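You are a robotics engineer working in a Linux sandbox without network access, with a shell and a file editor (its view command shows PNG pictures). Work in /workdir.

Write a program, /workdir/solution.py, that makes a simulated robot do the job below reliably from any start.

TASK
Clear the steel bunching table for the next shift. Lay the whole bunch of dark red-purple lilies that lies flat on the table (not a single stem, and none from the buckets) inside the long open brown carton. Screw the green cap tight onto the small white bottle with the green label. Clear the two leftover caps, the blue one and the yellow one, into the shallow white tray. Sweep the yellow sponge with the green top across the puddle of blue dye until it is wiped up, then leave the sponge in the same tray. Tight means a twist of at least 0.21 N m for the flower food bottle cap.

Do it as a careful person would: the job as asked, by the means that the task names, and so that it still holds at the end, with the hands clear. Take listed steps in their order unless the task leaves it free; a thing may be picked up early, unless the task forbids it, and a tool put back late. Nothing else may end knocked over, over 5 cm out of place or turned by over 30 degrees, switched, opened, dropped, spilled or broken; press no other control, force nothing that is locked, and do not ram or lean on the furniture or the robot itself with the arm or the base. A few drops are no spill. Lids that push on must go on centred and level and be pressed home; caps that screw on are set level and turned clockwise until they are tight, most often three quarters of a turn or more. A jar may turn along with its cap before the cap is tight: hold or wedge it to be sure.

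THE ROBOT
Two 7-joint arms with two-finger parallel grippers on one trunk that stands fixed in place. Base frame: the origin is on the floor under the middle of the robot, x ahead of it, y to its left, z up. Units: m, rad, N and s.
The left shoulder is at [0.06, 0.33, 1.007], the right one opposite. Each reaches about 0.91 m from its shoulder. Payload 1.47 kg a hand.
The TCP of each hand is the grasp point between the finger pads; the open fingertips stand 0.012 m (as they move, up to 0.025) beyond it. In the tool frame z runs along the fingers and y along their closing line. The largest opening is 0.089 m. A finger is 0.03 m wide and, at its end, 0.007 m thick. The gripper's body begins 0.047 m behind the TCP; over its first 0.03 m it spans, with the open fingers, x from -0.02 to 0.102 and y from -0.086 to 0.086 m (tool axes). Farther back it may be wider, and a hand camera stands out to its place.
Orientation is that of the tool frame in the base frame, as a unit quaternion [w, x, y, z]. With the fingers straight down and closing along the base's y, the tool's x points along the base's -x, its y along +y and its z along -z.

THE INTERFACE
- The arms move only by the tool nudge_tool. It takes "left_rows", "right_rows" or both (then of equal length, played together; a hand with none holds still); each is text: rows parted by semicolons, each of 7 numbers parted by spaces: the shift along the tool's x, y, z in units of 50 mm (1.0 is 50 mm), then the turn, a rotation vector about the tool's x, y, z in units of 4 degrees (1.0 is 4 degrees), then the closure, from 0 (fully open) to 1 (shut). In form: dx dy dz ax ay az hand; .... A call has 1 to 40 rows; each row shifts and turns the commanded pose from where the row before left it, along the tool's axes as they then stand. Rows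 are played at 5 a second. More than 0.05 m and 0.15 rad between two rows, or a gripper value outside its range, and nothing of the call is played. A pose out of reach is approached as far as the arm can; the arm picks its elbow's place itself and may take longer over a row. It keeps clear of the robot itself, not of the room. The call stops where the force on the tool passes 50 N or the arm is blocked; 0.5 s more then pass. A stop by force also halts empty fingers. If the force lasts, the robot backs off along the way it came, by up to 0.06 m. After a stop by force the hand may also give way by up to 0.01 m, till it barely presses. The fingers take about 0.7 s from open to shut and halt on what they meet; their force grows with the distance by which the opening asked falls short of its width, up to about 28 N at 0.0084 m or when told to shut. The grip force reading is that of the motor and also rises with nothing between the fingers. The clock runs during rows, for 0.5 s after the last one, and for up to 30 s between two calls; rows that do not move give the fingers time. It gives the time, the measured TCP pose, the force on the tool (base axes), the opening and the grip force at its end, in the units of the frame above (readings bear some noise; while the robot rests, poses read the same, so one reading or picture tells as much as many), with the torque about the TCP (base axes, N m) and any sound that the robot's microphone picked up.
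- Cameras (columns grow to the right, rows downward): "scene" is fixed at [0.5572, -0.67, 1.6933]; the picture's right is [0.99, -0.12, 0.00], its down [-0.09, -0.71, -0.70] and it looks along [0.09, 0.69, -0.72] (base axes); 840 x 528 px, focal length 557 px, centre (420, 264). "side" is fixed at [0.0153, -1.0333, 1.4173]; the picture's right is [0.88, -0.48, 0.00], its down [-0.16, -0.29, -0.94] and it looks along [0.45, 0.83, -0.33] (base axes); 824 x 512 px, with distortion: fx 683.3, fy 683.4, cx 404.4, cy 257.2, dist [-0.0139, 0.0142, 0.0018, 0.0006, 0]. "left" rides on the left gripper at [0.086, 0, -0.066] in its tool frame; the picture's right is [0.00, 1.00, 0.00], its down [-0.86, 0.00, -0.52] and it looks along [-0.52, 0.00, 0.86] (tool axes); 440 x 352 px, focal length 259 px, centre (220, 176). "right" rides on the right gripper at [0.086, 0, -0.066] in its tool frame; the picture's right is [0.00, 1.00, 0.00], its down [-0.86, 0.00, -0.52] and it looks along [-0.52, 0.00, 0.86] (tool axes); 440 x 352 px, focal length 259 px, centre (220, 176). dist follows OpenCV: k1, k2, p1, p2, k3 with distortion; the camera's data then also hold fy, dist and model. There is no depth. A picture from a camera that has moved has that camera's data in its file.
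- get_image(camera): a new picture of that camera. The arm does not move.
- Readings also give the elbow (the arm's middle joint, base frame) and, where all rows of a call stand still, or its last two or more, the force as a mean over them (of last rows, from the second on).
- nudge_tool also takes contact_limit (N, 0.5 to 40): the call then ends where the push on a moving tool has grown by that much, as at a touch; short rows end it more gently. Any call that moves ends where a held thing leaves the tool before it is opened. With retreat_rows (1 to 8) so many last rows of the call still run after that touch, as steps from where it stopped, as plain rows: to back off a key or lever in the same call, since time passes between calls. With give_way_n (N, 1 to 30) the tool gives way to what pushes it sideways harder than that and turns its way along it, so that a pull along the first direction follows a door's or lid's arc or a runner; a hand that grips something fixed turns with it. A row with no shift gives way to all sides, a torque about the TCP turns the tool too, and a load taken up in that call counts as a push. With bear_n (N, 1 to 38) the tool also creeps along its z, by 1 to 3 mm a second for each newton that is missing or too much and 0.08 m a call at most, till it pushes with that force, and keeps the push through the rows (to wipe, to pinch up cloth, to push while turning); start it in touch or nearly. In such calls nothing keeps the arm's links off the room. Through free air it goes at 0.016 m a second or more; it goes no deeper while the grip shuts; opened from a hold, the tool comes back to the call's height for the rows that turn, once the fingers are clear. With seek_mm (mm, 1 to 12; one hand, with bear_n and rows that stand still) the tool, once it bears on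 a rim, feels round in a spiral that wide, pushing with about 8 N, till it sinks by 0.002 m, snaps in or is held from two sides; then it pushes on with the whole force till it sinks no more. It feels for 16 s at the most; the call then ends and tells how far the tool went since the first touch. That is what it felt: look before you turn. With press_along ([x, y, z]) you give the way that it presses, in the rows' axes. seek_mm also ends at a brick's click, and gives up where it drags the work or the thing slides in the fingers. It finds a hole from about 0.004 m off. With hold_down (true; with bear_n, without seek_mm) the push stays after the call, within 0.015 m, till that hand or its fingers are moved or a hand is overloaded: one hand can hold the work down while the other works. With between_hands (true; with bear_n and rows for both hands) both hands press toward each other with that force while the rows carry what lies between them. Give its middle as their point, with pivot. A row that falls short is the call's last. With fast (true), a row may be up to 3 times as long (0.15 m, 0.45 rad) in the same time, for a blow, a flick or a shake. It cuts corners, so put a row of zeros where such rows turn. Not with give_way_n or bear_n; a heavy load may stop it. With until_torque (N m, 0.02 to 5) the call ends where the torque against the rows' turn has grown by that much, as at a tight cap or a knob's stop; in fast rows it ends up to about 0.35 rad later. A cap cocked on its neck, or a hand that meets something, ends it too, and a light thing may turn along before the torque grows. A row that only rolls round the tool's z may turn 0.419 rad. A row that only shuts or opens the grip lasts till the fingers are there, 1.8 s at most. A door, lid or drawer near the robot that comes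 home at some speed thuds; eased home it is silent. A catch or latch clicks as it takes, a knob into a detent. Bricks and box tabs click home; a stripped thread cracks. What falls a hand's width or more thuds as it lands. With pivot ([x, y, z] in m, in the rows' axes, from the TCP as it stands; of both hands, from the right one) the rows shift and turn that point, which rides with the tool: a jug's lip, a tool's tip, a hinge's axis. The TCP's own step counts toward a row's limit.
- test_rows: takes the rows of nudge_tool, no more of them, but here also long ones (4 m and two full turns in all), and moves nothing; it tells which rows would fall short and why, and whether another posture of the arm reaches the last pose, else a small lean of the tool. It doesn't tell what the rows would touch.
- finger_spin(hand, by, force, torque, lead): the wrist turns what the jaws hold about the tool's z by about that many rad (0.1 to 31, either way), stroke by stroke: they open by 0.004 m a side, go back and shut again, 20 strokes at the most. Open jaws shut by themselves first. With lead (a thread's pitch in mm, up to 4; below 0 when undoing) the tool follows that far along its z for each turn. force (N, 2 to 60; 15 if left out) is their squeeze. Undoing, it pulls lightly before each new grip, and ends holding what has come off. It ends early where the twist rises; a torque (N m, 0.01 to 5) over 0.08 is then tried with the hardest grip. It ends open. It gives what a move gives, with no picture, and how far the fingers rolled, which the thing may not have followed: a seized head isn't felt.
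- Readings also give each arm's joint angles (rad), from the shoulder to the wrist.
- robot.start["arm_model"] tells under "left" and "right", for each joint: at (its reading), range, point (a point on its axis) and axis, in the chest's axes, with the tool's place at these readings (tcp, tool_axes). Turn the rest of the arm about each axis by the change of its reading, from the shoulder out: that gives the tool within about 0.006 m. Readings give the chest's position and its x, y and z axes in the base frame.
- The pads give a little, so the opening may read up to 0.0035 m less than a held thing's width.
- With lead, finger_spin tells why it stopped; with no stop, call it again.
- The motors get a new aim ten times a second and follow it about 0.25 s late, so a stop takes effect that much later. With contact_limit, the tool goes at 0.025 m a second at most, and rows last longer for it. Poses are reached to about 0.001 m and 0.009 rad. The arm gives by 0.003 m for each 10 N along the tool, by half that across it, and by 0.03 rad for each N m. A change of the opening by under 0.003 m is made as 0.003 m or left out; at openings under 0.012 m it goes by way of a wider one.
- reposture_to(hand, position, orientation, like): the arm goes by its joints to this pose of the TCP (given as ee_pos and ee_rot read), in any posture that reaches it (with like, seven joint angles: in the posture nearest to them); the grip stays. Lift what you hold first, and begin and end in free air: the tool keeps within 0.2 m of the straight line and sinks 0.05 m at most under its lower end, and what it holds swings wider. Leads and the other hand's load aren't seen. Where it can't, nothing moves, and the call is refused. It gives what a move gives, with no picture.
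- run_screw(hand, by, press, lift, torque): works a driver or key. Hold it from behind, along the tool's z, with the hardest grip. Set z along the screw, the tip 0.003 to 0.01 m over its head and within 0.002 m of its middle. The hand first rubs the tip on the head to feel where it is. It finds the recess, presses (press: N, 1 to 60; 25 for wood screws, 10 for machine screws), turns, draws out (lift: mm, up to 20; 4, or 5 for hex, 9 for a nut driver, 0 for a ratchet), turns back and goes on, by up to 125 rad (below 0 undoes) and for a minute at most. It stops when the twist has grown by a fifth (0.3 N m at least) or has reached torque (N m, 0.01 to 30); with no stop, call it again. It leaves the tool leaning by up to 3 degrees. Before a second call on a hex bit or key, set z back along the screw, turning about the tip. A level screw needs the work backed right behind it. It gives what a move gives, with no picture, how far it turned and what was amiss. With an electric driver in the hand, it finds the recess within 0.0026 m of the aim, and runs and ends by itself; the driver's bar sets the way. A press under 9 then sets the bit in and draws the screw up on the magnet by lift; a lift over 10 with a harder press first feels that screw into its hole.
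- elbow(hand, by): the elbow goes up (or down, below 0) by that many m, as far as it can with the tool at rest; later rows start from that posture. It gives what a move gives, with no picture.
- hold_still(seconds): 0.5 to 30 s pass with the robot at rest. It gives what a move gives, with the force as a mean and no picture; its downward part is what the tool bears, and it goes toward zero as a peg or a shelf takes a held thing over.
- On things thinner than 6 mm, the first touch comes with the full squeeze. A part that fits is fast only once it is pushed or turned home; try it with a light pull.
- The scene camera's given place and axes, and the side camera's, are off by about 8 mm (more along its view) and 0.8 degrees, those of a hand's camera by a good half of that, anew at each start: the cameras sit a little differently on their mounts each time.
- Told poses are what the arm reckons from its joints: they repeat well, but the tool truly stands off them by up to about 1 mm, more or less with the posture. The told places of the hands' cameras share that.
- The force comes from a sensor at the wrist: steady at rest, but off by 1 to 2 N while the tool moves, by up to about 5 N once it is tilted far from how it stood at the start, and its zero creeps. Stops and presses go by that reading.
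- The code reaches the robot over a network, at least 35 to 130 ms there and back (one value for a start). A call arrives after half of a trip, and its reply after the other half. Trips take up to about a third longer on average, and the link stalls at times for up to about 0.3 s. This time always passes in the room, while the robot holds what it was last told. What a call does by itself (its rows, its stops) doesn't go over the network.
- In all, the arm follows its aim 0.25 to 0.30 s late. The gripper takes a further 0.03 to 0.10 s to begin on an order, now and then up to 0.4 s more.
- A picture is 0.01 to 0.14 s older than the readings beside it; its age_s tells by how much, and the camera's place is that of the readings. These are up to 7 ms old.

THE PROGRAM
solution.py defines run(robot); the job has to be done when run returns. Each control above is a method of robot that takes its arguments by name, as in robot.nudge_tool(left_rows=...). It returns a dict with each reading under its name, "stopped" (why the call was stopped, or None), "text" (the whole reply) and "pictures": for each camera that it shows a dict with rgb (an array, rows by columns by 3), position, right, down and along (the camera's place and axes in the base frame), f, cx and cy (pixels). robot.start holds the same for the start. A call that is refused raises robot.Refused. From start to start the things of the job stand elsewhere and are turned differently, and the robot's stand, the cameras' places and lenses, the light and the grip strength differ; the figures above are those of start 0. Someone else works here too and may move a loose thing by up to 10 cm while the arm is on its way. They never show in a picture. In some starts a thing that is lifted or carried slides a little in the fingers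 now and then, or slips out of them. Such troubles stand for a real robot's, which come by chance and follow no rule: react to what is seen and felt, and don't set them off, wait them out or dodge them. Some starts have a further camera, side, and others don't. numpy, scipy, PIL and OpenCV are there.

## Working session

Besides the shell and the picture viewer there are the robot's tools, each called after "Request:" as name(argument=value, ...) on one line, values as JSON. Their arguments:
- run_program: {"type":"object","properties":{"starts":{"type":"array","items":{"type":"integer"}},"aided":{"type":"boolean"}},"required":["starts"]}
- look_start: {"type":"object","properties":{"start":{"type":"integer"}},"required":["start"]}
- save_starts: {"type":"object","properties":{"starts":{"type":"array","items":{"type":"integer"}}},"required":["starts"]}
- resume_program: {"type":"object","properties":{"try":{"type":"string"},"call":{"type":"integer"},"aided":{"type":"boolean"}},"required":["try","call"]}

Start 0 reads:
t: 0.0
left_ee_pos: [0.3482, 0.177, 1.2137]
left_ee_rot: [0.0, 0.001, 1.0, 0.001]
left_ft_force: [0.0, 0.0, 0.0]
left_moment: [0.0, 0.0, 0.0]
left_grip_width: 0.0888
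left_finger_force: 0.0
left_joint angles: [1.487, -0.531, -0.607, 1.681, -0.311, 1.895, -2.297]
left_elbow: [0.0808, 0.4429, 1.2821]
right_ee_pos: [0.3097, -0.0817, 1.2774]
right_ee_rot: [0.0, 0.0, 1.0, 0.0]
right_ft_force: [0.0, 0.0, 0.0]
right_moment: [0.0, 0.0, 0.0]
right_grip_width: 0.0888
right_finger_force: 0.0
right_joint angles: [0.665, -0.171, 0.093, 1.29, 0.017, 2.023, -2.377]
right_elbow: [0.0578, -0.3249, 1.305]
chest position: [0.0001, 0.0, 1.0071]
chest axes: [[1.0, -0.0002, 0.0], [0.0002, 1.0, 0.0], [0.0, 0.0, 1.0]]
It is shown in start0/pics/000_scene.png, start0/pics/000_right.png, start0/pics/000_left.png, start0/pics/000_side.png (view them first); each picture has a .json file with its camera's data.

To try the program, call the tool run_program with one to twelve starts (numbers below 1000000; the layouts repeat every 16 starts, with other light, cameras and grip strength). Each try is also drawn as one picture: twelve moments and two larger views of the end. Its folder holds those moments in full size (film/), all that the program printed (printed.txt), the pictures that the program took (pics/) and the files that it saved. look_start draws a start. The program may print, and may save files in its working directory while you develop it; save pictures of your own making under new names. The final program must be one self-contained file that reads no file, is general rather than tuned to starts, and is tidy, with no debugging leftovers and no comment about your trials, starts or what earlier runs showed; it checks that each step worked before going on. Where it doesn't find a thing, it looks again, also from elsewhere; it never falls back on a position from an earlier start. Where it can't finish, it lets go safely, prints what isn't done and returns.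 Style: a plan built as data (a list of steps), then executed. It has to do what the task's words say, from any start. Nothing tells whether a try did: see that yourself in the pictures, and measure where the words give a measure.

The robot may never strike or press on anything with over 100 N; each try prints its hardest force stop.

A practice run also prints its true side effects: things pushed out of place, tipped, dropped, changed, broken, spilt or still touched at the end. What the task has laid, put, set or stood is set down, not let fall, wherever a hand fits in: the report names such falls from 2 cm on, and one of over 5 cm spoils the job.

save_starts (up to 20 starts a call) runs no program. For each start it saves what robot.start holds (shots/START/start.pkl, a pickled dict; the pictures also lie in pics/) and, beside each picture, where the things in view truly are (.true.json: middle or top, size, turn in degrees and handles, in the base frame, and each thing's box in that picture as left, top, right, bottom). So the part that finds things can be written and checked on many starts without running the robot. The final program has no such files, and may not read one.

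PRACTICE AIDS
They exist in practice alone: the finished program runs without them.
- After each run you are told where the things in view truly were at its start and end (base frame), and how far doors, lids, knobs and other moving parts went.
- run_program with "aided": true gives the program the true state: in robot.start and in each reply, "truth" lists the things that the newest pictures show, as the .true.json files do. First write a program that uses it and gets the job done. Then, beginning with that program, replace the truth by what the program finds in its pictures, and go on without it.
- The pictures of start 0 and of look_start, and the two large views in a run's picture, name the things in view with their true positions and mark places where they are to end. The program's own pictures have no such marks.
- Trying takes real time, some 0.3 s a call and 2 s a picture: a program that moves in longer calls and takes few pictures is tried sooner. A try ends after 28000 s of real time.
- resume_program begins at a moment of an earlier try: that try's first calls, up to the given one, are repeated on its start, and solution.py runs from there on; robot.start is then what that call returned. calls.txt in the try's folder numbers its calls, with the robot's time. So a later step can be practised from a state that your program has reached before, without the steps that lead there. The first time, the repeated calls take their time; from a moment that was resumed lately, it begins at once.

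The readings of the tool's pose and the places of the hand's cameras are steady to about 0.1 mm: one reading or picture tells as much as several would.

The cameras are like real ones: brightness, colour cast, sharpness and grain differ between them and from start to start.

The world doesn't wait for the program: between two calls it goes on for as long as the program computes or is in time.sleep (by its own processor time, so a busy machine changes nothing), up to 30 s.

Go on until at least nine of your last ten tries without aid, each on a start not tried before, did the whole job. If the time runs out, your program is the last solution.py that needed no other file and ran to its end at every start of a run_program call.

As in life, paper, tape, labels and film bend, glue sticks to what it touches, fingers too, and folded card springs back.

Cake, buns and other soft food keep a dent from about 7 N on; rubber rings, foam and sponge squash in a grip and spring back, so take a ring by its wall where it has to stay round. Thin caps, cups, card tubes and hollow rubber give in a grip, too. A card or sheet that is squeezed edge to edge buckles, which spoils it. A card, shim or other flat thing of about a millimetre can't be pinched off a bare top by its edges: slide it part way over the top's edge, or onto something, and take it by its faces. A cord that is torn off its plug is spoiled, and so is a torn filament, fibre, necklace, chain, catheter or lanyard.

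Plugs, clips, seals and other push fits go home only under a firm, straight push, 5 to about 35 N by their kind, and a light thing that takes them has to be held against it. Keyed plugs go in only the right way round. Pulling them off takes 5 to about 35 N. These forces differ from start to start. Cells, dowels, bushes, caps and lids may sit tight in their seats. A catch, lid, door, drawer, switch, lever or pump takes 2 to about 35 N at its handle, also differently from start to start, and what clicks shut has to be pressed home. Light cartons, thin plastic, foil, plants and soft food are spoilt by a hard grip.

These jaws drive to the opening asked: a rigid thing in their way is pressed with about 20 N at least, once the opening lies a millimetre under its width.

```bash
cd /workdir; ls -laR . | head -50; cat start0/pics/*.json; nproc; free -g; python3 -V; pip list 2>/dev/null | head -50
```

```text
.:
total 16
drwxr-xr-x  4 agent agent 4096 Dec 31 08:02 .
drwxr-xr-x 22 root  root  4096 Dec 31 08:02 ..
drwxr-xr-x  2 agent agent 4096 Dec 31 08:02 pics
drwxr-xr-x  3 agent agent 4096 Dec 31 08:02 start0

./pics:
total 8
drwxr-xr-x 2 agent agent 4096 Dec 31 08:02 .
drwxr-xr-x 4 agent agent 4096 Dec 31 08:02 ..

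./start0:
total 12
drwxr-xr-x 3 agent agent 4096 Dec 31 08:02 .
drwxr-xr-x 4 agent agent 4096 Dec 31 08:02 ..
drwxr-xr-x 2 agent agent 4096 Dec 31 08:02 pics

./start0/pics:
total 1572
drwxr-xr-x 2 agent agent   4096 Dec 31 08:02 .
drwxr-xr-x 3 agent agent   4096 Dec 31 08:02 ..
-rw-r--r-- 1 agent agent    194 Jan  1  1970 000_left.json
-rw-r--r-- 1 agent agent 220512 Jan  1  1970 000_left.png
-rw-r--r-- 1 agent agent    196 Jan  1  1970 000_right.json
-rw-r--r-- 1 agent agent 195614 Jan  1  1970 000_right.png
-rw-r--r-- 1 agent agent    195 Jan  1  1970 000_scene.json
-rw-r--r-- 1 agent agent 563971 Jan  1  1970 000_scene.png
-rw-r--r-- 1 agent agent    276 Jan  1  1970 000_side.json
-rw-r--r-- 1 agent agent 600610 Jan  1  1970 000_side.png
{"position": [0.2619, 0.1769, 1.2798], "right": [0.0026, 1.0, 0.0028], "down": [0.8556, -0.0037, 0.5178], "along": [0.5178, 0.001, -0.8556], "f": 259.1, "cx": 220.0, "cy": 176.0, "age_s": 0.038}{"position": [0.2233, -0.0822, 1.3429], "right": [0.0007, 1.0, 0.0014], "down": [0.8557, -0.0013, 0.5175], "along": [0.5175, 0.0009, -0.8557], "f": 259.1, "cx": 220.0, "cy": 176.0, "age_s": 0.044}{"position": [0.5572, -0.67, 1.6933], "right": [0.9925, -0.1226, 0.0], "down": [-0.0879, -0.7116, -0.697], "along": [0.0854, 0.6918, -0.717], "f": 557.1, "cx": 420.0, "cy": 264.0, "age_s": 0.116}{"position": [0.0153, -1.0333, 1.4173], "right": [0.8768, -0.4808, 0.0], "down": [-0.1583, -0.2887, -0.9442], "along": [0.454, 0.8279, -0.3293], "f": 683.3, "cx": 404.4, "cy": 257.2, "fy": 683.4, "dist": [-0.0139, 0.0142, 0.0018, 0.0006, 0], "model": "radial", "age_s": 0.052}2
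               total        used        free      shared  buff/cache   available
Mem:               3           0           3           0           0           3
Swap:              0           0           0
Python 3.13.15
```

View /workdir/start0/pics/000_scene.png

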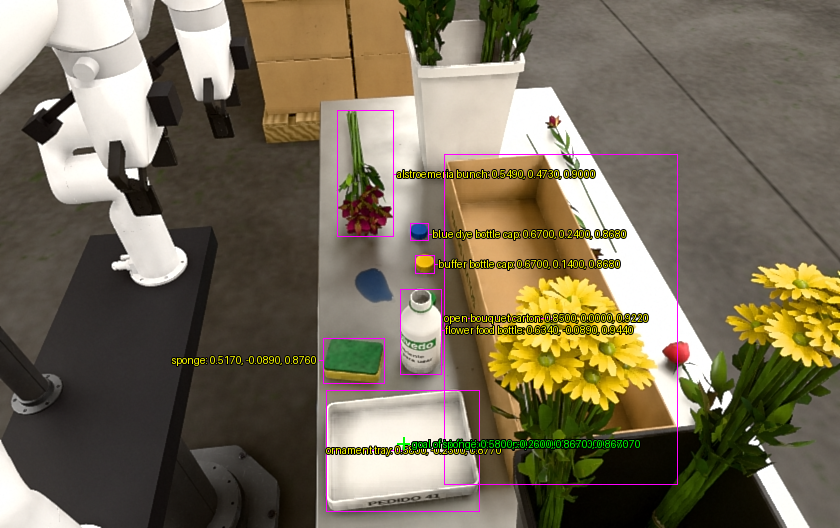

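View /workdir/start0/pics/000_side.png

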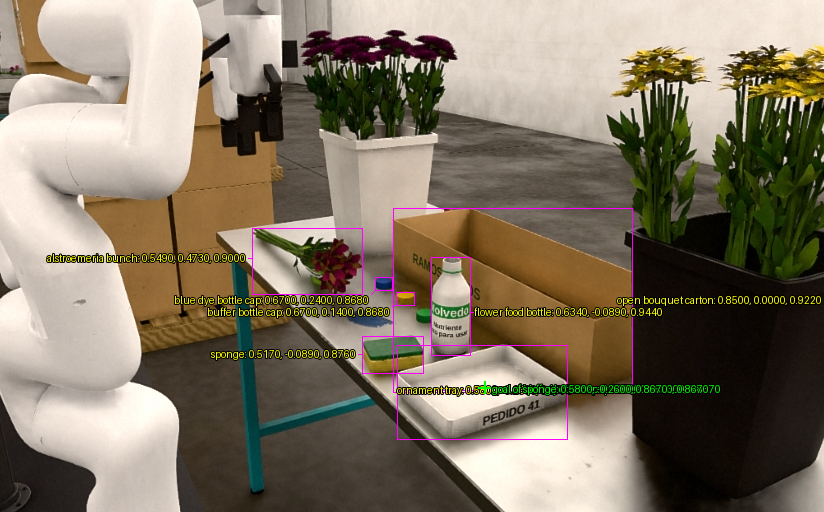

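View /workdir/start0/pics/000_left.png

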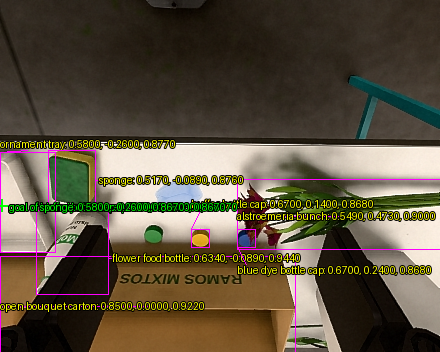

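View /workdir/start0/pics/000_right.png

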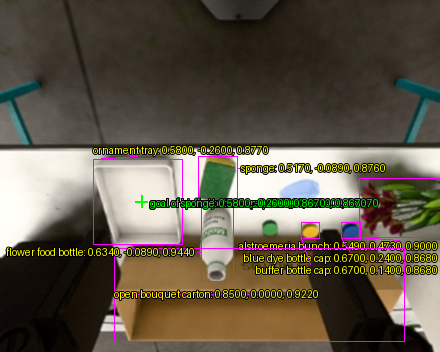

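Request:
save_starts(starts=[0,1,2,3,4,5,6,7,8,9,10,11,12,13,14,15,16,17,18,19])

```text
shots/0: start.pkl, pics/000_scene.true.json, pics/000_right.true.json, pics/000_left.true.json, pics/000_side.true.json
shots/1: start.pkl, pics/000_scene.true.json, pics/000_right.true.json, pics/000_left.true.json, pics/000_side.true.json
shots/2: start.pkl, pics/000_scene.true.json, pics/000_right.true.json, pics/000_left.true.json, pics/000_side.true.json
shots/3: start.pkl, pics/000_scene.true.json, pics/000_right.true.json, pics/000_left.true.json, pics/000_side.true.json
shots/4: start.pkl, pics/000_scene.true.json, pics/000_right.true.json, pics/000_left.true.json, pics/000_side.true.json
shots/5: start.pkl, pics/000_scene.true.json, pics/000_right.true.json, pics/000_left.true.json, pics/000_side.true.json
shots/6: start.pkl, pics/000_scene.true.json, pics/000_right.true.json, pics/000_left.true.json, pics/000_side.true.json
shots/7: start.pkl, pics/000_scene.true.json, pics/000_right.true.json, pics/000_left.true.json, pics/000_side.true.json
shots/8: start.pkl, pics/000_scene.true.json, pics/000_right.true.json, pics/000_left.true.json, pics/000_side.true.json
shots/9: start.pkl, pics/000_scene.true.json, pics/000_right.true.json, pics/000_left.true.json, pics/000_side.true.json
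shots/10: start.pkl, pics/000_scene.true.json, pics/000_right.true.json, pics/000_left.true.json, pics/000_side.true.json
shots/11: start.pkl, pics/000_scene.true.json, pics/000_right.true.json, pics/000_left.true.json, pics/000_side.true.json
shots/12: start.pkl, pics/000_scene.true.json, pics/000_right.true.json, pics/000_left.true.json, pics/000_side.true.json
shots/13: start.pkl, pics/000_scene.true.json, pics/000_right.true.json, pics/000_left.true.json, pics/000_side.true.json
shots/14: start.pkl, pics/000_scene.true.json, pics/000_right.true.json, pics/000_left.true.json, pics/000_side.true.json
shots/15: start.pkl, pics/000_scene.true.json, pics/000_right.true.json, pics/000_left.true.json, pics/000_side.true.json
shots/16: start.pkl, pics/000_scene.true.json, pics/000_right.true.json, pics/000_left.true.json, pics/000_side.true.json
shots/17: start.pkl, pics/000_scene.true.json, pics/000_right.true.json, pics/000_left.true.json, pics/000_side.true.json
shots/18: start.pkl, pics/000_scene.true.json, pics/000_right.true.json, pics/000_left.true.json, pics/000_side.true.json
shots/19: start.pkl, pics/000_scene.true.json, pics/000_right.true.json, pics/000_left.true.json, pics/000_side.true.json
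```

```bash
cd /workdir; ls shots/0 shots/0/pics; cat shots/0/pics/000_scene.true.json; echo; cat shots/0/pics/000_right.true.json; python3 -c "
import pickle,pprint
d=pickle.load(open('shots/0/start.pkl','rb'))
for k,v in d.items():
    if k=='pictures':
        for c,p in v.items(): print(c,{a:(b if a!='rgb' else b.shape) for a,b in p.items()})
    else: print(k,':',v)
"
```

```text
shots/0:
pics
start.pkl

shots/0/pics:
000_left.json
000_left.png
000_left.true.json
000_right.json
000_right.png
000_right.true.json
000_scene.json
000_scene.png
000_scene.true.json
000_side.json
000_side.png
000_side.true.json
{"time_s": 0.0, "things": [{"name": "alstroemeria bunch", "centre": [0.549, 0.473, 0.9], "size": [0.545, 0.116, 0.116], "yaw": -88.0, "tilt": 6, "foot_top_z": [0.816, 0.985], "box": [337, 110, 393, 236]}, {"name": "open bouquet carton", "centre": [0.85, 0.0, 0.922], "size": [0.66, 0.22, 0.125], "yaw": -90.0, "tilt": 0, "foot_top_z": [0.86, 0.985], "box": [444, 154, 677, 484]}, {"name": "flower food bottle", "centre": [0.634, -0.089, 0.944], "size": [0.068, 0.068, 0.168], "yaw": -45.0, "tilt": 0, "foot_top_z": [0.86, 1.028], "box": [400, 289, 441, 374]}, {"name": "blue dye bottle cap", "centre": [0.67, 0.24, 0.868], "size": [0.038, 0.038, 0.016], "yaw": -90.0, "tilt": 0, "foot_top_z": [0.86, 0.876], "box": [410, 223, 428, 240]}, {"name": "ornament tray", "centre": [0.58, -0.26, 0.877], "size": [0.22, 0.16, 0.035], "yaw": 0.0, "tilt": 0, "foot_top_z": [0.86, 0.895], "box": [326, 390, 479, 511]}, {"name": "buffer bottle cap", "centre": [0.67, 0.14, 0.868], "size": [0.038, 0.038, 0.016], "yaw": -90.0, "tilt": 0, "foot_top_z": [0.86, 0.876], "box": [415, 255, 434, 273]}, {"name": "sponge", "centre": [0.517, -0.089, 0.876], "corners": [[0.568, -0.071, 0.863], [0.48, -0.049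, 0.863], [0.466, -0.108, 0.863], [0.553, -0.129, 0.877]], "top_z": 0.892, "box": [323, 338, 384, 383]}]}
{"time_s": 0.0, "things": [{"name": "alstroemeria bunch", "centre": [0.549, 0.473, 0.9], "size": [0.545, 0.116, 0.116], "yaw": -88.0, "tilt": 6, "foot_top_z": [0.816, 0.985], "box": [359, 178, 440, 237]}, {"name": "open bouquet carton", "centre": [0.85, 0.0, 0.922], "size": [0.66, 0.22, 0.125], "yaw": -90.0, "tilt": 0, "foot_top_z": [0.86, 0.985], "box": [114, 248, 404, 341]}, {"name": "flower food bottle", "centre": [0.634, -0.089, 0.944], "size": [0.068, 0.068, 0.168], "yaw": -45.0, "tilt": 0, "foot_top_z": [0.86, 1.028], "box": [201, 207, 233, 281]}, {"name": "blue dye bottle cap", "centre": [0.67, 0.24, 0.868], "size": [0.038, 0.038, 0.016], "yaw": -90.0, "tilt": 0, "foot_top_z": [0.86, 0.876], "box": [341, 222, 360, 238]}, {"name": "ornament tray", "centre": [0.58, -0.26, 0.877], "size": [0.22, 0.16, 0.035], "yaw": 0.0, "tilt": 0, "foot_top_z": [0.86, 0.895], "box": [93, 159, 182, 244]}, {"name": "buffer bottle cap", "centre": [0.67, 0.14, 0.868], "size": [0.038, 0.038, 0.016], "yaw": -90.0, "tilt": 0, "foot_top_z": [0.86, 0.876], "box": [301, 222, 319, 238]}, {"name": "sponge", "centre": [0.517, -0.089, 0.876], "corners": [[0.568, -0.071, 0.863], [0.48, -0.049, 0.863], [0.466, -0.108, 0.863], [0.553, -0.129, 0.877]], "top_z": 0.892, "box": [198, 156, 237, 204]}]}stopped : None
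text : t: 0.0
left_ee_pos: [0.3482, 0.177, 1.2137]
left_ee_rot: [0.0, 0.001, 1.0, 0.001]
left_ft_force: [0.0, 0.0, 0.0]
left_moment: [0.0, 0.0, 0.0]
left_grip_width: 0.0888
left_finger_force: 0.0
left_joint angles: [1.487, -0.531, -0.607, 1.681, -0.311, 1.895, -2.297]
left_elbow: [0.0808, 0.4429, 1.2821]
right_ee_pos: [0.3097, -0.0817, 1.2774]
right_ee_rot: [0.0, 0.0, 1.0, 0.0]
right_ft_force: [0.0, 0.0, 0.0]
right_moment: [0.0, 0.0, 0.0]
right_grip_width: 0.0888
right_finger_force: 0.0
right_joint angles: [0.665, -0.171, 0.093, 1.29, 0.017, 2.023, -2.377]
right_elbow: [0.0578, -0.3249, 1.305]
chest position: [0.0001, 0.0, 1.0071]
chest axes: [[1.0, -0.0002, 0.0], [0.0002, 1.0, 0.0], [0.0, 0.0, 1.0]]
t : 0.0
left_ee_pos : [0.3482, 0.177, 1.2137]
left_ee_rot : [0.0, 0.001, 1.0, 0.001]
left_ft_force : [0.0, 0.0, 0.0]
left_moment : [0.0, 0.0, 0.0]
left_grip_width : 0.0888
left_finger_force : 0.0
left_joint angles : [1.487, -0.531, -0.607, 1.681, -0.311, 1.895, -2.297]
left_elbow : [0.0808, 0.4429, 1.2821]
right_ee_pos : [0.3097, -0.0817, 1.2774]
right_ee_rot : [0.0, 0.0, 1.0, 0.0]
right_ft_force : [0.0, 0.0, 0.0]
right_moment : [0.0, 0.0, 0.0]
right_grip_width : 0.0888
right_finger_force : 0.0
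right_joint angles : [0.665, -0.171, 0.093, 1.29, 0.017, 2.023, -2.377]
right_elbow : [0.0578, -0.3249, 1.305]
chest position : [0.0001, 0.0, 1.0071]
chest axes : [[1.0, -0.0002, 0.0], [0.0002, 1.0, 0.0], [0.0, 0.0, 1.0]]
scene {'position': array([ 0.5572, -0.67  ,  1.6933]), 'right': array([ 0.9925, -0.1226,  0.    ]), 'down': array([-0.0879, -0.7116, -0.697 ]), 'along': array([ 0.0854,  0.6918, -0.717 ]), 'f': 557.1, 'cx': 420.0, 'cy': 264.0, 'age_s': 0.116, 'rgb': (528, 840, 3)}
right {'position': array([ 0.2233, -0.0822,  1.3429]), 'right': array([7.0e-04, 1.0e+00, 1.4e-03]), 'down': array([ 0.8557, -0.0013,  0.5175]), 'along': array([ 0.5175,  0.0009, -0.8557]), 'f': 259.1, 'cx': 220.0, 'cy': 176.0, 'age_s': 0.044, 'rgb': (352, 440, 3)}
left {'position': array([0.2619, 0.1769, 1.2798]), 'right': array([0.0026, 1.    , 0.0028]), 'down': array([ 0.8556, -0.0037,  0.5178]), 'along': array([ 0.5178,  0.001 , -0.8556]), 'f': 259.1, 'cx': 220.0, 'cy': 176.0, 'age_s': 0.038, 'rgb': (352, 440, 3)}
side {'position': array([ 0.0153, -1.0333,  1.4173]), 'right': array([ 0.8768, -0.4808,  0.    ]), 'down': array([-0.1583, -0.2887, -0.9442]), 'along': array([ 0.454 ,  0.8279, -0.3293]), 'f': 683.3, 'cx': 404.4, 'cy': 257.2, 'fy': 683.4, 'dist': array([-0.0139,  0.0142,  0.0018,  0.0006,  0.    ]), 'model': 'radial', 'age_s': 0.052, 'rgb': (512, 824, 3)}
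arm_model : {'left': {'at': [1.48754, -0.53075, -0.60737, 1.68075, -0.31067, 1.89595, -2.29755], 'range': [[-3.05433, 3.05433], [-2.02458, 2.05949], [-3.05433, 3.05433], [-0.05236, 3.15905], [-3.05433, 3.05433], [-1.65806, 3.10669], [-3.05433, 3.05433]], 'point': [[0.06, 0.33, 0.0], [0.06, 0.33, 0.0], [0.0477, 0.4778, 0.2527], [0.0806, 0.4432, 0.2745], [0.298, 0.2334, 0.4535], [0.298, 0.2334, 0.4535], [0.3484, 0.1767, 0.3564]], 'axis': [[0.0, 0.0, -1.0], [0.9965, 0.0832, 0.0], [0.0421, -0.5044, -0.8625], [0.7773, 0.5589, -0.2889], [-0.6286, 0.7096, -0.3183], [0.7483, 0.6633, 0.001], [0.0001, -0.0016, 1.0]], 'slides': [False, False, False, False, False, False, False], 'tcp': [0.3484, 0.1769, 0.2066], 'tool_axes': [[-1.0, 0.0016, 0.0001], [0.0016, 1.0, 0.0016], [-0.0001, 0.0016, -1.0]]}, 'right': {'at': [0.66567, -0.17139, 0.0932, 1.2891, 0.01798, 2.02336, -2.37679], 'range': [[-3.05433, 3.05433], [-2.02458, 2.05949], [-3.05433, 3.05433], [-0.05236, 3.15905], [-3.05433, 3.05433], [-1.65806, 3.10669], [-3.05433, 3.05433]], 'point': [[0.06, -0.33, 0.0], [0.06, -0.33, 0.0], [0.0207, -0.3609, 0.2887], [0.0582, -0.3252, 0.2976], [0.255, -0.1343, 0.517], [0.255, -0.1343, 0.517], [0.3098, -0.0817, 0.42]], 'axis': [[0.0, 0.0, 1.0], [-0.6176, 0.7865, 0.0], [-0.1342, -0.1054, 0.9853], [-0.687, 0.7265, -0.0159], [0.6487, 0.623, 0.4371], [-0.6928, 0.7212, 0.0003], [-0.0003, 0.0001, -1.0]], 'slides': [False, False, False, False, False, False, False], 'tcp': [0.3097, -0.0816, 0.2702], 'tool_axes': [[-1.0, -0.0005, 0.0003], [-0.0005, 1.0, 0.0001], [-0.0003, 0.0001, -1.0]]}}
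```

```bash
cd /workdir; mkdir -p dev out; cat > dev/mont.py <<'E'
import sys,cv2,numpy as np
def mont(files,out,cols,scale=1.0,labels=None):
    ims=[cv2.imread(f) if isinstance(f,str) else f for f in files]
    ims=[cv2.resize(i,None,fx=scale,fy=scale,interpolation=cv2.INTER_AREA if scale<1 else cv2.INTER_CUBIC) for i in ims]
    h=max(i.shape[0] for i in ims);w=max(i.shape[1] for i in ims)
    rows=(len(ims)+cols-1)//cols
    M=np.zeros((rows*h,cols*w,3),np.uint8)
    for k,i in enumerate(ims):
        if labels: cv2.putText(i,str(labels[k]),(4,16),0,0.5,(0,255,255),1)
        M[k//cols*h:k//cols*h+i.shape[0],k%cols*w:k%cols*w+i.shape[1]]=i
    cv2.imwrite(out,M)
if __name__=='__main__':
    mont(sys.argv[4:],sys.argv[1],int(sys.argv[2]),float(sys.argv[3]),[f[-28:] for f in sys.argv[4:]])
E
python3 dev/mont.py out/a.png 3 0.75 shots/{1,2,3,4,5,6,7,8,9}/pics/000_scene.png;python3 dev/mont.py out/b.png 3 0.75 shots/{10,11,12,13,14,15,16,17,0}/pics/000_scene.png
```

```text
(no output)
```

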